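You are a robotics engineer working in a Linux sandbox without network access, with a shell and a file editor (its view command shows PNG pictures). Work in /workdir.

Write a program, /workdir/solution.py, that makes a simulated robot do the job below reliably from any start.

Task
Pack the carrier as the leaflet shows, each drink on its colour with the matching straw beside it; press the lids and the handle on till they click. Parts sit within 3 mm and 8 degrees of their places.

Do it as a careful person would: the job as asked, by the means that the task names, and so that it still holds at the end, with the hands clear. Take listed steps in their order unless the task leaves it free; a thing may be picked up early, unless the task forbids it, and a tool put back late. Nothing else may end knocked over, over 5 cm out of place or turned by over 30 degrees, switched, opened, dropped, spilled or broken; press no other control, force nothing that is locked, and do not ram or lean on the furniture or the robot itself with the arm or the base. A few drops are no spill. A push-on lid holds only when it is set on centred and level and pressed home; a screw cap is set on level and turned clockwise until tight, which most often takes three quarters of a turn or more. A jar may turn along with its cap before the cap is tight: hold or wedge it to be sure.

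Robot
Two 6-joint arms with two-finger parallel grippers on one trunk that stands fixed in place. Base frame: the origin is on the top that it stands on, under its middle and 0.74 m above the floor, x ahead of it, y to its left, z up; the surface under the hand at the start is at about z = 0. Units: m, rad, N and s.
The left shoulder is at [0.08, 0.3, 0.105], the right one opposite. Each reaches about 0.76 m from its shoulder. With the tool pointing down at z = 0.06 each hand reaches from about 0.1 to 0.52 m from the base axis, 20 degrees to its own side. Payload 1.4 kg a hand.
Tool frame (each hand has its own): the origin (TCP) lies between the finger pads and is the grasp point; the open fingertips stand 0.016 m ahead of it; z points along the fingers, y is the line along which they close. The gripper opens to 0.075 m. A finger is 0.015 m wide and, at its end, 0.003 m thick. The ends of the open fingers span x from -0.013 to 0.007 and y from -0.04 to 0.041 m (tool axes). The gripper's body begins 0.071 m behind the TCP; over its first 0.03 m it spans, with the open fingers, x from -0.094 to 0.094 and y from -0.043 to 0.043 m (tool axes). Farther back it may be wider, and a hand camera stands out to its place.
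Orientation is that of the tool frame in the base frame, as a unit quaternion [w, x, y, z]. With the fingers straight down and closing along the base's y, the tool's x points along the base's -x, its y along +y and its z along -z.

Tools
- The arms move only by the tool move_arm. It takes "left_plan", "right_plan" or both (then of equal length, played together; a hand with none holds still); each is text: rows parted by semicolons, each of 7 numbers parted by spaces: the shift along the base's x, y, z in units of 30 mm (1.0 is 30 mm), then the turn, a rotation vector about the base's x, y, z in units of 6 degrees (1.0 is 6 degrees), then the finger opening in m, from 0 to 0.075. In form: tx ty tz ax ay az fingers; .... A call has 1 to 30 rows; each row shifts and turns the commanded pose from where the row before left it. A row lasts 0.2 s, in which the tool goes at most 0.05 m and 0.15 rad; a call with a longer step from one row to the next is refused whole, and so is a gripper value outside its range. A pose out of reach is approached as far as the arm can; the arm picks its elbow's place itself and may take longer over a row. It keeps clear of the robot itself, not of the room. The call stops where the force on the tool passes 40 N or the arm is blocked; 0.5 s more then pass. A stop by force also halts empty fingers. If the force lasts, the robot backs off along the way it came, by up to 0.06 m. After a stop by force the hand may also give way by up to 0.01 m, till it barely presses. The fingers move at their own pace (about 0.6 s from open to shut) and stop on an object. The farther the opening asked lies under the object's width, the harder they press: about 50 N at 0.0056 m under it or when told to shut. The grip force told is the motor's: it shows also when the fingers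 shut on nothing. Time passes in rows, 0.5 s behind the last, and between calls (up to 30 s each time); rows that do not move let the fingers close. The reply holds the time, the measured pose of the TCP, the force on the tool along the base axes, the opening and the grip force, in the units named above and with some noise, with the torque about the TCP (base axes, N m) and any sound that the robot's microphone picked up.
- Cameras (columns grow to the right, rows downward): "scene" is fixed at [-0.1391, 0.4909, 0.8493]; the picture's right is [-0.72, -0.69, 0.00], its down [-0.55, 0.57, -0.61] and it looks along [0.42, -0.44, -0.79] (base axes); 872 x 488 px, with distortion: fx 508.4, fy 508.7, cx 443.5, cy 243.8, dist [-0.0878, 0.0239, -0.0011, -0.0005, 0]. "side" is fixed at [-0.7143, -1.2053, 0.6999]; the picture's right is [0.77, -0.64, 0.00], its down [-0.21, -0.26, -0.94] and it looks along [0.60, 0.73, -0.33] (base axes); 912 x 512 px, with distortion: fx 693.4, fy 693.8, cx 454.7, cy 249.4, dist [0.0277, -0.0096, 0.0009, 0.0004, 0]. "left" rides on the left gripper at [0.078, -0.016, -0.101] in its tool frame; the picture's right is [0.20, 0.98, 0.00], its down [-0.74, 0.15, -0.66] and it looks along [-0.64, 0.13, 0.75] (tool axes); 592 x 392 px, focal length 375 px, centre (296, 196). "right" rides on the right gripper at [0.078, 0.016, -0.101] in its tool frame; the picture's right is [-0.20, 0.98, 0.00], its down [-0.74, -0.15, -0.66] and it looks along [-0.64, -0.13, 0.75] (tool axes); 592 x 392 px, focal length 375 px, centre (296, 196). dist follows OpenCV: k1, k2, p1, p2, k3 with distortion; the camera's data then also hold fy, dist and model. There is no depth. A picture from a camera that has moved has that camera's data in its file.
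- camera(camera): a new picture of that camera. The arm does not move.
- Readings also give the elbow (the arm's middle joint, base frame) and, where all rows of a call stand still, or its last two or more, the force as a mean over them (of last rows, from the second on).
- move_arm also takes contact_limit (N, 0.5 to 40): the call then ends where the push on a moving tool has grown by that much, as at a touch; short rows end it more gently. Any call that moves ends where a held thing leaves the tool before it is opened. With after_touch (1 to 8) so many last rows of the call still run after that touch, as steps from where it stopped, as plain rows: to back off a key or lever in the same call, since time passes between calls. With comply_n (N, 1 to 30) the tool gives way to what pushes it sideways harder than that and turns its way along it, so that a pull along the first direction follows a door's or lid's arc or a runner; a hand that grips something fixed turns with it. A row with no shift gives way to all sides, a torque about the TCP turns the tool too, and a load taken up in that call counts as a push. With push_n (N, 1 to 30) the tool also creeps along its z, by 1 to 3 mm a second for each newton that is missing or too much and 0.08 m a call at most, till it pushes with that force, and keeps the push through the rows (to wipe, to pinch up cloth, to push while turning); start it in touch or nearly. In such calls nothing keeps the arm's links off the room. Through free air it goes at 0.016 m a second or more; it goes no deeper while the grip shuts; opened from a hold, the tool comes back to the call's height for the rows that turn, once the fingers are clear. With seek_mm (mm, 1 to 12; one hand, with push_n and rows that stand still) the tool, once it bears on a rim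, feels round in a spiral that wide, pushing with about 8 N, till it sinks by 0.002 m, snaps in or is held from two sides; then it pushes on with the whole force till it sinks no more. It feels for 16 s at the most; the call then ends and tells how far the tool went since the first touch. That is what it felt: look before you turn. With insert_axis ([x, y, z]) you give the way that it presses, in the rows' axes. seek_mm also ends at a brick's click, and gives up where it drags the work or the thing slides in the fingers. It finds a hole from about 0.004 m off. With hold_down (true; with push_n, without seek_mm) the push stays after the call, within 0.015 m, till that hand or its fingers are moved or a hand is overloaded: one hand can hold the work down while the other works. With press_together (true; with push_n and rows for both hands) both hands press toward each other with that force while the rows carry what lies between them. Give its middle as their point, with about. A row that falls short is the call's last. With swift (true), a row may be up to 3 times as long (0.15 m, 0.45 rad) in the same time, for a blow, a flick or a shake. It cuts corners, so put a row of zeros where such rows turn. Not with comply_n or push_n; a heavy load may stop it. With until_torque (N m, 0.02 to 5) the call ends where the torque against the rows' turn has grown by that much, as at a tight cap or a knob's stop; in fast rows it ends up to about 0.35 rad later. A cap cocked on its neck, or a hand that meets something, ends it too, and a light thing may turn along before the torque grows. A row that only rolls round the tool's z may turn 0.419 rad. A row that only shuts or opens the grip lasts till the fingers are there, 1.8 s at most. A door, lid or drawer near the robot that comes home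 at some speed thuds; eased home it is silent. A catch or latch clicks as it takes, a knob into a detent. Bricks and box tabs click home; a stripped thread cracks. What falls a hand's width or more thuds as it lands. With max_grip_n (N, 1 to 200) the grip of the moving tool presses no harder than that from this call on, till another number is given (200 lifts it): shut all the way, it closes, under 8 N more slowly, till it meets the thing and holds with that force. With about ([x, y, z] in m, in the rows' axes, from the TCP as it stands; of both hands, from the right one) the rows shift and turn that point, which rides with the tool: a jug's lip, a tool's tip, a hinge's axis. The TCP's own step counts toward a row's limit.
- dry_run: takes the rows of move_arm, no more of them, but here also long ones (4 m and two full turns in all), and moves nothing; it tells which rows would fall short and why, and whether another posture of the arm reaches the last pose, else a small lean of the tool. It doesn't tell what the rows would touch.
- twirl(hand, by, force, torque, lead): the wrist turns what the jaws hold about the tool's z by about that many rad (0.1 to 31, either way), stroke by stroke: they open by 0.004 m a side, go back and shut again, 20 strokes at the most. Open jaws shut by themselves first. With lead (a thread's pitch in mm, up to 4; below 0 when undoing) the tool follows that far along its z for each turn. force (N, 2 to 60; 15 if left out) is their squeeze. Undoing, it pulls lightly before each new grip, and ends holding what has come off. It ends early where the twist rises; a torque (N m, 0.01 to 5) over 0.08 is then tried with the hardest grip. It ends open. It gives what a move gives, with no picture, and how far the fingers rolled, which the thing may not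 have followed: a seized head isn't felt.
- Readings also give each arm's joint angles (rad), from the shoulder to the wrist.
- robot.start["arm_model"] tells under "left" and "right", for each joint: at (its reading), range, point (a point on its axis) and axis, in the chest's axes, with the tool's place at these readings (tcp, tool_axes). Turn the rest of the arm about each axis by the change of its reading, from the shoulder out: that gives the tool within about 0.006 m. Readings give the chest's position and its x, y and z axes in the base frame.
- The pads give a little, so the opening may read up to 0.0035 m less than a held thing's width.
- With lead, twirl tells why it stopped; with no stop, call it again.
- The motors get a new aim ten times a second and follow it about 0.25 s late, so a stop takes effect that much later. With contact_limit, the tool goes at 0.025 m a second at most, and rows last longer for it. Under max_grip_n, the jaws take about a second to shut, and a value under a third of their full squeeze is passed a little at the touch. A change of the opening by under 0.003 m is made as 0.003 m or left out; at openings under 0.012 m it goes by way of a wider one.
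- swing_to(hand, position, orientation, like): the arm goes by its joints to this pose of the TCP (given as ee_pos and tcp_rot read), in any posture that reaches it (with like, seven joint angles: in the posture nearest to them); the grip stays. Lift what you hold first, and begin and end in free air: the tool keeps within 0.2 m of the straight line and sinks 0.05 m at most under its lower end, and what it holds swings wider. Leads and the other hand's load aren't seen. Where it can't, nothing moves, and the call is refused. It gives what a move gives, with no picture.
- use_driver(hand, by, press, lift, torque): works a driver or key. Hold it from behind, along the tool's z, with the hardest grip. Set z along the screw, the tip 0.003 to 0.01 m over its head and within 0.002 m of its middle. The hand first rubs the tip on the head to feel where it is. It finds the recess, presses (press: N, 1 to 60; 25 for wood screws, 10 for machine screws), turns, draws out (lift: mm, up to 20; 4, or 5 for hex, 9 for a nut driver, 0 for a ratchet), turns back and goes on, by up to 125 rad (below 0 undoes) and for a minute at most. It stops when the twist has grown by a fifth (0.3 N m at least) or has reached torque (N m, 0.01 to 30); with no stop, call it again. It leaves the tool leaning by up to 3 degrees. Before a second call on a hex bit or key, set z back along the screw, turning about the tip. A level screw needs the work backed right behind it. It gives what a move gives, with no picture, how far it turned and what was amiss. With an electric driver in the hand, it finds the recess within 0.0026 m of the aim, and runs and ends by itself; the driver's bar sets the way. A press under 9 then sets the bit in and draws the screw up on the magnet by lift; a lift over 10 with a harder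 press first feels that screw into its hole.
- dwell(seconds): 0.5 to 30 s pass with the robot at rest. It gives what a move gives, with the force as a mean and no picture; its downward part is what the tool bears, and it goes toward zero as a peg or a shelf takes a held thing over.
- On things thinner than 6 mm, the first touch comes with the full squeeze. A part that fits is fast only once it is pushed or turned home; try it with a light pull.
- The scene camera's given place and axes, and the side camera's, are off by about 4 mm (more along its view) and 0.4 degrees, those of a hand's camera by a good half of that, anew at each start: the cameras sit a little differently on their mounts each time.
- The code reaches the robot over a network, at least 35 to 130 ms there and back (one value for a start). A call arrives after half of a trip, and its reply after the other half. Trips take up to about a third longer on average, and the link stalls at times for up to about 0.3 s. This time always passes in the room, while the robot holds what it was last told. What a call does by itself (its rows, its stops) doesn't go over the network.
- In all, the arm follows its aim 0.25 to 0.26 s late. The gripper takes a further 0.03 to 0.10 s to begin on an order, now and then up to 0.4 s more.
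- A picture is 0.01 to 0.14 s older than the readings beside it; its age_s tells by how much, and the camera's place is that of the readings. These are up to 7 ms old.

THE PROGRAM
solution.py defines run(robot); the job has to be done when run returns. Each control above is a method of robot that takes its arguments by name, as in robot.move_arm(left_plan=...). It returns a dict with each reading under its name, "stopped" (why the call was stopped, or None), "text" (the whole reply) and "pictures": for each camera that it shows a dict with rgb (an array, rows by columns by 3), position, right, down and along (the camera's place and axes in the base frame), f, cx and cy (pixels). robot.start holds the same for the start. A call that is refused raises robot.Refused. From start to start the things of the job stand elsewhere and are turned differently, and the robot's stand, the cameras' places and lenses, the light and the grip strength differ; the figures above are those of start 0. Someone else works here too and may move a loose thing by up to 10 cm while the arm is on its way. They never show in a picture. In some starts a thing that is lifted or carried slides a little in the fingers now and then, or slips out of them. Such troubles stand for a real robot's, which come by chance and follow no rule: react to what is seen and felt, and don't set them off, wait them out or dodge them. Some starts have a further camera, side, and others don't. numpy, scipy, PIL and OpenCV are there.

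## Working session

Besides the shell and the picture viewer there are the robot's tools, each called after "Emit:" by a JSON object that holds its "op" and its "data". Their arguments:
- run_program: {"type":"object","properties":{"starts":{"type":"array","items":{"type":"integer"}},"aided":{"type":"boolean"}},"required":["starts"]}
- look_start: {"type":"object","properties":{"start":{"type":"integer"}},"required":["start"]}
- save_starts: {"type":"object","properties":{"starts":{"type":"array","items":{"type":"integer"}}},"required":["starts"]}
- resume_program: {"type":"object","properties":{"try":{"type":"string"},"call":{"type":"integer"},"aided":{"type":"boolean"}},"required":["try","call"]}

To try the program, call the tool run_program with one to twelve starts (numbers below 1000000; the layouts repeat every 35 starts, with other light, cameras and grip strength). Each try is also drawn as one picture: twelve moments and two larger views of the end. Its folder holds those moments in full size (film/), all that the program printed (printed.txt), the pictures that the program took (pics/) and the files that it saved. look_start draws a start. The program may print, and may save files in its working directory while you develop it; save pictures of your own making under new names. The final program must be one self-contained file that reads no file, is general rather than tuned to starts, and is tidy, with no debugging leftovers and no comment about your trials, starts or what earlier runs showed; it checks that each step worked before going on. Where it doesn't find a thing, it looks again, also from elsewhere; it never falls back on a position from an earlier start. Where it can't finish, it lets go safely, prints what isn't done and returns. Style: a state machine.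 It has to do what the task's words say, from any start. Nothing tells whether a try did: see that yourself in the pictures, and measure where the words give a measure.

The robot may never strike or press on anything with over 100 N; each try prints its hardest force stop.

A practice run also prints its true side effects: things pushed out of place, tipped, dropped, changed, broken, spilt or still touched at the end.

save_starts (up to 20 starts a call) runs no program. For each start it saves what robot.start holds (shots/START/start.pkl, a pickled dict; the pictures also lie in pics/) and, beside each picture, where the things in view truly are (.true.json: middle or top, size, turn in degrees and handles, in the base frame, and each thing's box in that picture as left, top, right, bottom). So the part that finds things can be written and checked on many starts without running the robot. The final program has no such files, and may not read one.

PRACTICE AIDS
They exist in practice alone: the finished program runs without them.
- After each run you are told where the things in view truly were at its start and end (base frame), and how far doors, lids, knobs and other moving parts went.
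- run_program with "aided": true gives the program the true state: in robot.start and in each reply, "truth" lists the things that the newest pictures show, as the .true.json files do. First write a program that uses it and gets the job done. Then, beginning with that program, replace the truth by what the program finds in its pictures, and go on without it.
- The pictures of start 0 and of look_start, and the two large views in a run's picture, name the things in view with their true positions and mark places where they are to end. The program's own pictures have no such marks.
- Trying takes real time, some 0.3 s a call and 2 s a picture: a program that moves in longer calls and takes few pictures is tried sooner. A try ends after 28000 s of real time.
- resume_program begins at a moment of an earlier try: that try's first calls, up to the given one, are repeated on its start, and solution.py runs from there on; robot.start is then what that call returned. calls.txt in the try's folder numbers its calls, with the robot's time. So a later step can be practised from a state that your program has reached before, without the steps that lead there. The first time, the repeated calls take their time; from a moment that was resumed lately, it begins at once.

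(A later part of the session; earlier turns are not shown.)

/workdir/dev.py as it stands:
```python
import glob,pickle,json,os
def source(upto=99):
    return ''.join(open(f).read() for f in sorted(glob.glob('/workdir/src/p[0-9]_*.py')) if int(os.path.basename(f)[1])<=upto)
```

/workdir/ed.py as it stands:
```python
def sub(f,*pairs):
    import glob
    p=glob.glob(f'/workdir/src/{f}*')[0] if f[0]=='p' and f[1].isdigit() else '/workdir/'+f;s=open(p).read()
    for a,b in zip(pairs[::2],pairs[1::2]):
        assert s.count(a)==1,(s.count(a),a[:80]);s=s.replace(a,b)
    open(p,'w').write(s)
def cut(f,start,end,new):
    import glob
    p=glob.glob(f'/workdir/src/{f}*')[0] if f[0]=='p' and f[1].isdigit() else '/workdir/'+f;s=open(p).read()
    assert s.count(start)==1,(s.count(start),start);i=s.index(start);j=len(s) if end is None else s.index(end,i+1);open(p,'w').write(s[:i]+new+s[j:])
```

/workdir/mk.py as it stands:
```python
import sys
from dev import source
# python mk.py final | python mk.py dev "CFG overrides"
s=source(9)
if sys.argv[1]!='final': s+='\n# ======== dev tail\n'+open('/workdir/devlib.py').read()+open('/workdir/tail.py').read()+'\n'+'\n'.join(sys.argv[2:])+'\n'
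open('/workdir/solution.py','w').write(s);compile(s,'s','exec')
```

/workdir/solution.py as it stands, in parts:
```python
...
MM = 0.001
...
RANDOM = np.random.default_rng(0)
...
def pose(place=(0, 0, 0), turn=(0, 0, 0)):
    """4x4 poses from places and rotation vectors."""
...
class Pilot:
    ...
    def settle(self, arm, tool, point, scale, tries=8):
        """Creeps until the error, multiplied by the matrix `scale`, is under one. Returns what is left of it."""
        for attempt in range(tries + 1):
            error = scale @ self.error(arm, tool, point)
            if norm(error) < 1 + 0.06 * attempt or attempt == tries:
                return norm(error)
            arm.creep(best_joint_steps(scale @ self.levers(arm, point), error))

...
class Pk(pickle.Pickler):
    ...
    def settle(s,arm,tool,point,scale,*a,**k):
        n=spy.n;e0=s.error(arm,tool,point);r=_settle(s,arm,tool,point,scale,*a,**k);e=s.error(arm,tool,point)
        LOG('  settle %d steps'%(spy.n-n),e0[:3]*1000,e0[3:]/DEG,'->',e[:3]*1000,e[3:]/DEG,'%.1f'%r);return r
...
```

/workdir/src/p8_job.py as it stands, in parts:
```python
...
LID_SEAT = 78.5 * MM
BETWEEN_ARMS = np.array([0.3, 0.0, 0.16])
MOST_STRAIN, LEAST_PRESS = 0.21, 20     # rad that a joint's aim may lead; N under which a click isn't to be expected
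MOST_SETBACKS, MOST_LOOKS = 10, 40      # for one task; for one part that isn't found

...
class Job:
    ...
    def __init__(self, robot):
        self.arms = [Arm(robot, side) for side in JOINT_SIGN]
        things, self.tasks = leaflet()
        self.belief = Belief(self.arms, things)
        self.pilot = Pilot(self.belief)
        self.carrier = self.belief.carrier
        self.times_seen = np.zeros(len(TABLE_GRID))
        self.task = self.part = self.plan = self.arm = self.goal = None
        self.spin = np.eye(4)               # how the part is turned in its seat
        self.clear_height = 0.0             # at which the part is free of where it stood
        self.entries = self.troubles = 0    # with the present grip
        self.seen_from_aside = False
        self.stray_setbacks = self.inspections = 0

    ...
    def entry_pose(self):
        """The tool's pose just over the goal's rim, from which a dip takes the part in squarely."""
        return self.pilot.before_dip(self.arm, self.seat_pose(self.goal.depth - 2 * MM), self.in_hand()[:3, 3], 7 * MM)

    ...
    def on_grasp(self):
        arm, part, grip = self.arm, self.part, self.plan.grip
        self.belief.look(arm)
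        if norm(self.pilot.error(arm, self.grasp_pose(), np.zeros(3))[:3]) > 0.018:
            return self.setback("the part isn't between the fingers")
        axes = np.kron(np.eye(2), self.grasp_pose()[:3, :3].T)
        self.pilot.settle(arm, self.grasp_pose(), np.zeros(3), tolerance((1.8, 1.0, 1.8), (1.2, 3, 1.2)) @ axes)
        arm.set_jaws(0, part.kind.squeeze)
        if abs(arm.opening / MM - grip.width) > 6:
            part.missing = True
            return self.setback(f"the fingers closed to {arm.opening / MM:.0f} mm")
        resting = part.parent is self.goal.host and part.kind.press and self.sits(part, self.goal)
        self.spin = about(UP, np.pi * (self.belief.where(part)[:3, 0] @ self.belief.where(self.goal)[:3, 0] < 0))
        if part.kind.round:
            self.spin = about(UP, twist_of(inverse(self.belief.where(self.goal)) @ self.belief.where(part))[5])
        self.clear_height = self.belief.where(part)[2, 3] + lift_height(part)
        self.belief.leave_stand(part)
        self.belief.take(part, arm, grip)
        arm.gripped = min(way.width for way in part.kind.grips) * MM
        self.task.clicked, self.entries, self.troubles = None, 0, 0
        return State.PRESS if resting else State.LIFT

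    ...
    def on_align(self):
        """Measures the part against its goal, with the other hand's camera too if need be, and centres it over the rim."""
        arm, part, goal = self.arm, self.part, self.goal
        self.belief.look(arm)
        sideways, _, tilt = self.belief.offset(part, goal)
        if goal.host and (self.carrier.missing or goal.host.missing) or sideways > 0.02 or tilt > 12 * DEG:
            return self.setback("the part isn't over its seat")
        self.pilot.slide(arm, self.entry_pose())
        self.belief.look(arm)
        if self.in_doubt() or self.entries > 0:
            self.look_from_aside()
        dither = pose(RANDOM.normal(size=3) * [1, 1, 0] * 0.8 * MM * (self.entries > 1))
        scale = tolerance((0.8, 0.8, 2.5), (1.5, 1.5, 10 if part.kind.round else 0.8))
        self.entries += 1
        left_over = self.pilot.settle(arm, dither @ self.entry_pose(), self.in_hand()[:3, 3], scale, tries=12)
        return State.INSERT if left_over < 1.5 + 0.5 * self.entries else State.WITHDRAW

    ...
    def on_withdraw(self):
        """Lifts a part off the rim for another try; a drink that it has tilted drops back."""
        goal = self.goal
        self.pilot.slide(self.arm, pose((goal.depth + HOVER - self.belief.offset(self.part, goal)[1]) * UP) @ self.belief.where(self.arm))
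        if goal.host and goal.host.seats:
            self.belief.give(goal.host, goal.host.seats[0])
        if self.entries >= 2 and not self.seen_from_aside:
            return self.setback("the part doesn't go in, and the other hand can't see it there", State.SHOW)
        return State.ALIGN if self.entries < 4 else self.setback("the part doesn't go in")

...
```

```bash
cd /workdir && cat > e22.py <<'EOF'
from ed import *
sub('p8',
'''BETWEEN_ARMS = np.array([0.3, 0.0, 0.16])
''','''BETWEEN_ARMS = np.array([0.3, 0.0, 0.16])
SEARCH_STEPS = np.array([(0, 1, 0), (-1, 0, 0), (0, -1, 0), (1, 0, 0)]) * 1.4 * MM
''',
'''        self.entries = self.troubles = 0    # with the present grip
''','''        self.entries = 0                    # since the part was brought over its goal
        self.misses = self.troubles = 0     # with the present grip
''',
'''        self.task.clicked, self.entries, self.troubles = None, 0, 0
''','''        self.task.clicked, self.entries, self.misses, self.troubles = None, 0, 0, 0
''',
'''        """Measures the part against its goal, with the other hand's camera too if need be, and centres it over the rim."""
''','''        """Measures the part against its goal, with the other hand's camera too if need be, and centres it over the rim.
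        One that keeps missing is tried a little to each side."""
''',
'''        dither = pose(RANDOM.normal(size=3) * [1, 1, 0] * 0.8 * MM * (self.entries > 1))
''','''        search = pose(SEARCH_STEPS[self.misses % len(SEARCH_STEPS)] * (self.misses > 2))
''',
'''settle(arm, dither @ self.entry_pose()''','''settle(arm, search @ self.entry_pose()''',
'''        if self.entries >= 2 and not self.seen_from_aside:
''','''        self.misses += 1
        if self.misses % 4 == 2 and not self.seen_from_aside:
''')
EOF
python e22.py && python mk.py dev "MAX_REC=25" "RESUME='/workdir/runs/029_start125/st/0442_CARRY.pkl'" "Job.misses=0" "STOP_STEP=5" && tail -5 solution.py; sed -n 440,445p runs/029_start125/calls.txt | cut -c1-120; grep -c "" src/p8_job.py; grep -h -c "^WITHDRAW" runs/02[6-9]_*/log.txt | sort | uniq -c
```

```text
MAX_REC=25
RESUME='/workdir/runs/029_start125/st/0442_CARRY.pkl'
Job.misses=0
STOP_STEP=5
440 724.8 s move_arm
441 728.0 s move_arm
442 728.3 s camera
443 733.5 s move_arm
444 735.4 s move_arm
445 735.5 s camera
443
     14 0
     10 1
      1 12
      8 2
      5 3
      2 4
      2 5
      2 6
      1 9
```

Emit:
{"op": "resume_program", "data": {"try": "029_start125", "call": 442, "aided": true}}

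```text
start 125: the program ran to its end; ended at 751 s after 13 calls; force stops 0; side effects: none; picture: runs/030_start125/film.png
truly, at the start (base frame, m): cup carrier middle [0.333, 0.191, 0.022], turned -6.0 degrees; jelly drink middle [0.186, 0.482, 0.046], turned -97.0 degrees; wide straw middle [0.47, -0.085, 0.078], turned -90.0 degrees; jelly drink middle [0.284, 0.586, 0.046], turned -97.0 degrees; wide straw middle [0.47, 0.005, 0.078], turned -90.0 degrees; jelly drink middle [0.27, 0.471, 0.046], turned -97.0 degrees; wide straw middle [0.47, -0.13, 0.078], turned -90.0 degrees; jelly drink middle [0.2, 0.596, 0.046], turned -97.0 degrees; wide straw middle [0.47, -0.04, 0.078], turned -90.0 degrees; tall ice pack middle [0.379, 0.574, 0.038], turned -97.0 degrees; syrup bottle middle [0.365, 0.46, 0.039], turned -97.0 degrees; drink lid middle [0.265, -0.007, 0.014], turned -90.0 degrees; drink lid middle [0.265, -0.095, 0.014], turned -90.0 degrees; drink lid middle [0.36, -0.007, 0.014], turned -90.0 degrees; drink lid middle [0.36, -0.095, 0.014], turned -90.0 degrees; carrier handle middle [0.38, -0.18, 0.074], turned -90.0 degrees
truly, at the end (base frame, m): cup carrier middle [0.333, 0.191, 0.022], turned -6.0 degrees; jelly drink middle [0.276, 0.239, 0.05], turned -148.0 degrees; wide straw middle [0.23, 0.267, 0.082], turned -37.0 degrees; jelly drink middle [0.397, 0.228, 0.05], turned -148.0 degrees; wide straw middle [0.451, 0.245, 0.082], turned -36.0 degrees; jelly drink middle [0.267, 0.154, 0.05], turned -178.0 degrees; wide straw middle [0.216, 0.136, 0.082], turned -52.0 degrees; jelly drink middle [0.389, 0.142, 0.05], turned 167.0 degrees; wide straw middle [0.437, 0.113, 0.082], turned -53.0 degrees; tall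 ice pack middle [0.333, 0.191, 0.042], turned 174.0 degrees; syrup bottle middle [0.439, 0.18, 0.043], turned -133.0 degrees; drink lid middle [0.389, 0.142, 0.097], turned -80.0 degrees; drink lid middle [0.276, 0.239, 0.097], turned -37.0 degrees; drink lid middle [0.397, 0.228, 0.097], turned -63.0 degrees; drink lid middle [0.267, 0.154, 0.097], turned -112.0 degrees; carrier handle middle [0.38, -0.182, 0.074], turned -91.0 degrees
not done: handle
done 14 calls 455 looks 135
```

```bash
cd /workdir && python mk.py dev "MAX_REC=25" "RESUME='/workdir/runs/029_start125/st/0442_CARRY.pkl'" "Job.misses=0" "STOP_STEP=5" "_once=[]" "def HOOK(s,st,spy):" "    if not _once: _once.append(1); s.task.seat.local=pose([0.0012,0.0,0.0])@s.task.seat.local" && tail -4 solution.py
```

```text
STOP_STEP=5
_once=[]
def HOOK(s,st,spy):
    if not _once: _once.append(1); s.task.seat.local=pose([0.0012,0.0,0.0])@s.task.seat.local
```

Emit:
{"op": "resume_program", "data": {"try": "029_start125", "call": 442, "aided": true}}

```text
start 125: the program ran to its end; ended at 777 s after 38 calls; force stops 0; side effects: none; picture: runs/031_start125/film.png
truly, at the start (base frame, m): cup carrier middle [0.333, 0.191, 0.022], turned -6.0 degrees; jelly drink middle [0.186, 0.482, 0.046], turned -97.0 degrees; wide straw middle [0.47, -0.085, 0.078], turned -90.0 degrees; jelly drink middle [0.284, 0.586, 0.046], turned -97.0 degrees; wide straw middle [0.47, 0.005, 0.078], turned -90.0 degrees; jelly drink middle [0.27, 0.471, 0.046], turned -97.0 degrees; wide straw middle [0.47, -0.13, 0.078], turned -90.0 degrees; jelly drink middle [0.2, 0.596, 0.046], turned -97.0 degrees; wide straw middle [0.47, -0.04, 0.078], turned -90.0 degrees; tall ice pack middle [0.379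, 0.574, 0.038], turned -97.0 degrees; syrup bottle middle [0.365, 0.46, 0.039], turned -97.0 degrees; drink lid middle [0.265, -0.007, 0.014], turned -90.0 degrees; drink lid middle [0.265, -0.095, 0.014], turned -90.0 degrees; drink lid middle [0.36, -0.007, 0.014], turned -90.0 degrees; drink lid middle [0.36, -0.095, 0.014], turned -90.0 degrees; carrier handle middle [0.38, -0.18, 0.074], turned -90.0 degrees
truly, at the end (base frame, m): cup carrier middle [0.333, 0.191, 0.022], turned -6.0 degrees; jelly drink middle [0.276, 0.239, 0.05], turned -148.0 degrees; wide straw middle [0.23, 0.267, 0.082], turned -37.0 degrees; jelly drink middle [0.397, 0.228, 0.05], turned -148.0 degrees; wide straw middle [0.451, 0.245, 0.082], turned -36.0 degrees; jelly drink middle [0.267, 0.154, 0.05], turned -178.0 degrees; wide straw middle [0.217, 0.136, 0.082], turned -52.0 degrees; jelly drink middle [0.389, 0.142, 0.05], turned 167.0 degrees; wide straw middle [0.437, 0.113, 0.082], turned -53.0 degrees; tall ice pack middle [0.333, 0.191, 0.042], turned 174.0 degrees; syrup bottle middle [0.439, 0.18, 0.043], turned -133.0 degrees; drink lid middle [0.389, 0.142, 0.097], turned -80.0 degrees; drink lid middle [0.276, 0.239, 0.097], turned -37.0 degrees; drink lid middle [0.397, 0.228, 0.097], turned -63.0 degrees; drink lid middle [0.267, 0.154, 0.097], turned -112.0 degrees; carrier handle middle [0.38, -0.182, 0.074], turned -91.0 degrees
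not done: handle
done 14 calls 480 looks 138
```

```bash
cd /workdir && for r in 030 031; do echo == $r; grep -E "^[A-Z]{4,}|settle|  look" runs/${r}_start125/log.txt | cut -c1-190; done
```

```text
== 030
CARRY call 442 t 0 yellow straw right lean 22 grip (0, 0, 115)  op 11.2
ALIGN call 444 t 735 yellow straw right lean 22 grip (0, 0, 115)  op 11.2
  look 132 right 0.6s part yellow straw seen 1 true [219. 135. 133.] tilt 0 yaw -52.0 err-vs-host [-1.7  1.6 -0.1] | off [ 1.9 -1.2 49.7] tilt 0.2 doubt [1.8 0.9 0.7] missing [] unknown 0
  look 133 right 0.5s part yellow straw seen 1 true [216. 135. 122.] tilt 1 yaw -52.0 err-vs-host [-0.9  0.6 -0.2] | off [-0.2 -1.7 38.6] tilt 0.3 doubt [1.6 0.8 0.6] missing [] unknown 0
  settle 2 steps [0.6 2.5 1.7] [ 0.6 -0.4  0.3] -> [-0.5  0.5 -1.1] [ 0.1 -0.3  0.5] 1.0
INSERT call 449 t 740 yellow straw right lean 22 grip (0, 0, 115)  op 11.2
  look 134 right 0.5s part yellow straw seen 1 true [216. 135.  82.] tilt 0 yaw -52.0 err-vs-host [-0.9  1.3 -0.1] | off [-0.4 -1.3 -1.3] tilt 0.2 doubt [1.5 0.7 0.5] missing [] unknown 0
RELEASE call 452 t 747 yellow straw right lean 22 grip (0, 0, 115)  op 11.2
CHECK call 454 t 751 yellow straw right lean 22 grip (0, 0, 115)  op 23.0
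  look 135 right 0.5s part yellow straw seen 1 true [216. 136.  82.] tilt 0 yaw -52.0 err-vs-host [-1.   0.9  1.1] | off [-0.2 -0.5 -0.1] tilt 0.3 doubt [0.5 0.6 0.3] missing [] unknown 0
SURVEY call 455 t 751 yellow straw right lean 22 grip (0, 0, 115)  op 23.0
CHOOSE call 455 t 751 yellow straw right lean 22 grip (0, 0, 115)  op 23.0
APPROACH call 455 t 751 handle right lean 45 grip (0, 0, 134)  op 23.0
== 031
CARRY call 442 t 0 yellow straw right lean 22 grip (0, 0, 115)  op 11.2
ALIGN call 444 t 735 yellow straw right lean 22 grip (0, 0, 115)  op 11.2
  look 132 right 0.6s part yellow straw seen 1 true [220. 137. 132.] tilt 0 yaw -52.0 err-vs-host [-1.6  0.8 -0.2] | off [ 1.3  0.1 48.6] tilt 0.4 doubt [1.8 0.9 0.7] missing [] unknown 0
  look 133 right 0.5s part yellow straw seen 1 true [218. 135. 123.] tilt 1 yaw -52.0 err-vs-host [-1.1  0.7 -0.6] | off [ 0.3 -1.3 39.2] tilt 0.4 doubt [1.6 0.8 0.6] missing [] unknown 0
  settle 9 steps [0.1 2.1 1.1] [ 0.4 -0.5  0.2] -> [ 0.1 -0.8  2. ] [ 0.3 -0.6  0.7] 1.3
INSERT call 456 t 746 yellow straw right lean 22 grip (0, 0, 115)  op 11.2
  look 134 right 0.6s part yellow straw seen 1 true [218. 139. 118.] tilt 1 yaw -52.0 err-vs-host [-1.5  0.7 -0.6] | off [-0.8  2.1 34.2] tilt 0.4 doubt [1.5 0.7 0.5] missing [] unknown 0
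WITHDRAW call 458 t 749 yellow straw right lean 22 grip (0, 0, 115)  op 11.2
ALIGN call 459 t 752 yellow straw right lean 22 grip (0, 0, 115)  op 11.2
  look 135 right 0.6s part yellow straw seen 1 true [218. 138. 133.] tilt 1 yaw -52.0 err-vs-host [-2. -0. -0.] | off [-1.4  0.2 49.8] tilt 0.6 doubt [1.9 1.  0.3] missing [] unknown 0
  look 136 right 0.6s part yellow straw seen 1 true [218. 135. 123.] tilt 2 yaw -52.0 err-vs-host [-2.3 -0.4  0.2] | off [-0.8 -2.5 40. ] tilt 0.4 doubt [1.6 0.9 0.3] missing [] unknown 0
  settle 12 steps [1.3 3.3 0.3] [ 0.5 -0.5  0.6] -> [0.3 1.  2.3] [ 0.3 -0.6  1.1] 1.6
INSERT call 474 t 766 yellow straw right lean 22 grip (0, 0, 115)  op 11.2
  look 137 right 0.6s part yellow straw seen 1 true [217. 135.  82.] tilt 1 yaw -52.0 err-vs-host [-2.2  0.1  0.5] | off [-1.9 -3.  -0.7] tilt 0.4 doubt [1.5 0.8 0.3] missing [] unknown 0
RELEASE call 477 t 772 yellow straw right lean 22 grip (0, 0, 115)  op 11.2
CHECK call 479 t 777 yellow straw right lean 22 grip (0, 0, 115)  op 23.0
  look 138 right 0.5s part yellow straw seen 1 true [217. 136.  82.] tilt 0 yaw -52.0 err-vs-host [-1.4  1.1  1.1] | off [-0.6 -0.3 -0.1] tilt 0.3 doubt [0.5 0.6 0.3] missing [] unknown 0
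SURVEY call 480 t 777 yellow straw right lean 22 grip (0, 0, 115)  op 23.0
CHOOSE call 480 t 777 yellow straw right lean 22 grip (0, 0, 115)  op 23.0
APPROACH call 480 t 777 handle right lean 45 grip (0, 0, 134)  op 23.0
```

```bash
cd /workdir && python mk.py dev "MAX_REC=25" "RESUME='/workdir/runs/029_start125/st/0442_CARRY.pkl'" "Job.misses=0" "STOP_STEP=5" "_once=[]" "def HOOK(s,st,spy):" "    if not _once: _once.append(1); s.task.seat.local=pose([0.002,0.0,0.0])@s.task.seat.local" && tail -2 solution.py
```

```text
def HOOK(s,st,spy):
    if not _once: _once.append(1); s.task.seat.local=pose([0.002,0.0,0.0])@s.task.seat.local
```

Emit:
{"op": "resume_program", "data": {"try": "029_start125", "call": 442, "aided": true}}

```text
start 125: the program ran to its end; ended at 800 s after 44 calls; force stops 0; side effects: none; picture: runs/032_start125/film.png
truly, at the start (base frame, m): cup carrier middle [0.333, 0.191, 0.022], turned -6.0 degrees; jelly drink middle [0.186, 0.482, 0.046], turned -97.0 degrees; wide straw middle [0.47, -0.085, 0.078], turned -90.0 degrees; jelly drink middle [0.284, 0.586, 0.046], turned -97.0 degrees; wide straw middle [0.47, 0.005, 0.078], turned -90.0 degrees; jelly drink middle [0.27, 0.471, 0.046], turned -97.0 degrees; wide straw middle [0.47, -0.13, 0.078], turned -90.0 degrees; jelly drink middle [0.2, 0.596, 0.046], turned -97.0 degrees; wide straw middle [0.47, -0.04, 0.078], turned -90.0 degrees; tall ice pack middle [0.379, 0.574, 0.038], turned -97.0 degrees; syrup bottle middle [0.365, 0.46, 0.039], turned -97.0 degrees; drink lid middle [0.265, -0.007, 0.014], turned -90.0 degrees; drink lid middle [0.265, -0.095, 0.014], turned -90.0 degrees; drink lid middle [0.36, -0.007, 0.014], turned -90.0 degrees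; drink lid middle [0.36, -0.095, 0.014], turned -90.0 degrees; carrier handle middle [0.38, -0.18, 0.074], turned -90.0 degrees
truly, at the end (base frame, m): cup carrier middle [0.333, 0.191, 0.022], turned -6.0 degrees; jelly drink middle [0.276, 0.239, 0.05], turned -148.0 degrees; wide straw middle [0.23, 0.267, 0.082], turned -37.0 degrees; jelly drink middle [0.397, 0.228, 0.05], turned -148.0 degrees; wide straw middle [0.451, 0.245, 0.082], turned -36.0 degrees; jelly drink middle [0.267, 0.154, 0.05], turned -178.0 degrees; wide straw middle [0.217, 0.136, 0.082], turned -53.0 degrees; jelly drink middle [0.389, 0.142, 0.05], turned 167.0 degrees; wide straw middle [0.437, 0.113, 0.082], turned -53.0 degrees; tall ice pack middle [0.333, 0.191, 0.042], turned 174.0 degrees; syrup bottle middle [0.439, 0.18, 0.043], turned -133.0 degrees; drink lid middle [0.389, 0.142, 0.097], turned -80.0 degrees; drink lid middle [0.276, 0.239, 0.097], turned -37.0 degrees; drink lid middle [0.397, 0.228, 0.097], turned -63.0 degrees; drink lid middle [0.267, 0.154, 0.097], turned -112.0 degrees; carrier handle middle [0.38, -0.182, 0.074], turned -91.0 degrees
yellow straw: the part doesn't go in, and the other hand can't see it there
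not done: handle
done 14 calls 486 looks 142
```

```bash
cd /workdir && for r in 032; do echo == $r; grep -E "^[A-Z]{4,}|settle|  look" runs/${r}_start125/log.txt | cut -c1-175; done
```

```text
== 032
CARRY call 442 t 0 yellow straw right lean 22 grip (0, 0, 115)  op 11.2
ALIGN call 444 t 735 yellow straw right lean 22 grip (0, 0, 115)  op 11.2
  look 132 right 0.7s part yellow straw seen 1 true [221. 136. 133.] tilt 0 yaw -52.0 err-vs-host [-1.6  1.2 -0.4] | off [ 1.6 -0.4 49.4] tilt 0.4 doubt [1.8 0.9 0.7] missing 
  look 133 right 0.7s part yellow straw seen 1 true [220. 135. 123.] tilt 1 yaw -52.0 err-vs-host [-1.7  0.8 -0.5] | off [ 1.  -0.9 39.3] tilt 0.5 doubt [1.6 0.8 0.6] missing 
  settle 5 steps [-0.6  1.9  1. ] [ 0.4 -0.4  0.3] -> [ 0.2 -0.4 -0.9] [-0.2 -0.6  1.3] 0.8
INSERT call 452 t 743 yellow straw right lean 22 grip (0, 0, 115)  op 11.2
  look 134 right 0.7s part yellow straw seen 1 true [219. 138. 118.] tilt 1 yaw -53.0 err-vs-host [-1.2  1.4 -0.3] | off [-0.7  1.9 34.5] tilt 0.7 doubt [1.5 0.7 0.5] missing 
WITHDRAW call 454 t 746 yellow straw right lean 22 grip (0, 0, 115)  op 11.2
ALIGN call 455 t 748 yellow straw right lean 22 grip (0, 0, 115)  op 11.2
  look 135 right 0.7s part yellow straw seen 1 true [219. 139. 131.] tilt 1 yaw -53.0 err-vs-host [-1.4  0.1  0.9] | off [-1.   1.3 48.7] tilt 0.9 doubt [1.9 1.  0.3] missing 
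  look 136 right 0.8s part yellow straw seen 1 true [219. 136. 123.] tilt 2 yaw -53.0 err-vs-host [-1.6  0.4  0.2] | off [-0.3 -0.5 40. ] tilt 0.6 doubt [1.6 0.9 0.3] missing 
  settle 9 steps [0.6 1.3 0.3] [ 0.4 -0.6  0.8] -> [ 0.7  0.9 -0.3] [ 0.  -0.6  1.4] 1.5
INSERT call 467 t 760 yellow straw right lean 22 grip (0, 0, 115)  op 11.2
  look 137 right 0.8s part yellow straw seen 1 true [219. 136. 118.] tilt 1 yaw -53.0 err-vs-host [-2.2  0.7 -0.1] | off [-1.2 -1.  34.7] tilt 0.6 doubt [1.5 0.8 0.3] missing 
WITHDRAW call 469 t 763 yellow straw right lean 22 grip (0, 0, 115)  op 11.2
SETBACK the part doesn't go in, and the other hand can't see it there
SHOW call 470 t 766 yellow straw right lean 22 grip (0, 0, 115)  op 11.2
  look 138 left 0.5s part yellow straw seen 1 true [270.   4. 194.] tilt 2 yaw -59.0 err-vs-host [-2.1  0.6  1.5] | off [  65.5 -124.5  112.4] tilt 1.6 doubt [0.6 0.6 0.3] mis
CARRY call 474 t 780 yellow straw right lean 22 grip (0, 0, 115)  op 11.2
ALIGN call 475 t 783 yellow straw right lean 22 grip (0, 0, 115)  op 11.2
  look 139 right 0.8s part yellow straw seen 1 true [220. 136. 132.] tilt 0 yaw -52.0 err-vs-host [-1.1  0.9  0.6] | off [ 1.6 -0.1 49.4] tilt 0.2 doubt [0.6 0.5 0.3] missing 
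  look 140 right 0.8s part yellow straw seen 1 true [220. 136. 122.] tilt 1 yaw -52.0 err-vs-host [-1.3  0.7  1. ] | off [ 1.6  0.4 39.8] tilt 0.8 doubt [0.6 0.5 0.3] missing 
  settle 2 steps [-1.4  0.7  0.5] [ 0.1 -0.1  0.4] -> [0.  0.3 0.8] [-0.  -0.6  1.4] 0.6
INSERT call 480 t 788 yellow straw right lean 22 grip (0, 0, 115)  op 11.2
  look 141 right 0.7s part yellow straw seen 1 true [217. 136.  82.] tilt 1 yaw -53.0 err-vs-host [-1.   0.7  0.5] | off [-2.1 -0.8 -0.7] tilt 0.6 doubt [0.6 0.5 0.3] missing 
RELEASE call 483 t 794 yellow straw right lean 22 grip (0, 0, 115)  op 11.2
CHECK call 485 t 799 yellow straw right lean 22 grip (0, 0, 115)  op 23.0
  look 142 right 0.7s part yellow straw seen 1 true [217. 136.  82.] tilt 0 yaw -53.0 err-vs-host [-1.4  1.2  1. ] | off [-1.1 -0.2 -0.2] tilt 0.5 doubt [0.5 0.6 0.3] missing 
SURVEY call 486 t 799 yellow straw right lean 22 grip (0, 0, 115)  op 23.0
CHOOSE call 486 t 799 yellow straw right lean 22 grip (0, 0, 115)  op 23.0
APPROACH call 486 t 799 handle right lean 45 grip (0, 0, 134)  op 23.0
```

```bash
cd /workdir && cat > e23.py <<'EOF'
from ed import *
sub('p8','[(0, 1, 0), (-1, 0, 0), (0, -1, 0), (1, 0, 0)]','[(-1, 0, 0), (0, -1, 0), (0, 1, 0), (1, 0, 0)]',
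'SEARCH_STEPS[self.misses % len(SEARCH_STEPS)] * (self.misses > 2)','SEARCH_STEPS[(self.misses - 3) % len(SEARCH_STEPS)] * (self.misses >= 3)')
EOF
python e23.py && rm -rf src_bak11 && cp -r src src_bak11 && python mk.py final && cp solution.py final_v2.py && wc -l solution.py && python -m pyflakes solution.py 2>&1 | head; grep -n -E "truth|open\(|pickle|imwrite|LOG|dev|TODO|start [0-9]" solution.py | head; grep -n "print(" solution.py; head -40 solution.py
```

```text
2026 solution.py
python3.13: No module named pyflakes
506:    """Annealed random search for the deviation, in standard deviations, that puts most points on edges."""
543:    deviation = np.zeros(6)
545:        where = expected @ step(root @ deviation)
554:        start = deviation
556:            deviation = best_guess(profiles, scaled, start)
558:        estimate = np.r_[deviation, 0]
567:        deviation = estimate[:6]
767:# For each arm the filter holds five groups of six numbers, given here as (mean, standard deviation).
829:    """Covariance of a part's twist, from deviations along the table's axes."""
847:        self.state, deviations = np.c_[np.tile(ARM_PRIOR, len(arms)), np.zeros((2, 6 * len(things)))]
1658:                print(f"not done: {task.name}")
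1663:        print(f"{self.task.name if self.task else 'looking round'}: {why}")
"""Pack the drinks carrier as its leaflet shows.

The hand cameras' pictures are matched against outlines of the known parts. One Kalman filter turns
the matches into the poses of all parts and a calibration of both arms. Grips and routes are planned
against that belief, and a state machine takes the parts in the leaflet's order, checking each step.
Lengths are in metres and angles in radians, except where a table says millimetres or degrees.
"""
import contextlib
import itertools
from dataclasses import dataclass, field
from enum import Enum

import cv2
import numpy as np
from scipy.ndimage import gaussian_filter1d, maximum_filter1d
from scipy.spatial import ConvexHull, cKDTree
from scipy.spatial.transform import Rotation

MM = 0.001
DEG = np.pi / 180
X_AXIS, Y_AXIS, UP = np.eye(3)
RANDOM = np.random.default_rng(0)
norm = np.linalg.norm
inverse = np.linalg.inv


# ---------------------------------------------------------------- poses and solids

def pose(place=(0, 0, 0), turn=(0, 0, 0)):
    """4x4 poses from places and rotation vectors."""
    place, turn = np.broadcast_arrays(np.asarray(place, float), np.asarray(turn, float))
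    result = np.zeros(place.shape[:-1] + (4, 4))
    result[..., :3, :3] = Rotation.from_rotvec(np.array(turn).reshape(-1, 3)).as_matrix().reshape(place.shape + (3,))
    result[..., :3, 3] = place
    result[..., 3, 3] = 1
    return result


def frame(x, y, z, place):
    """4x4 poses from three axes and a place."""
```

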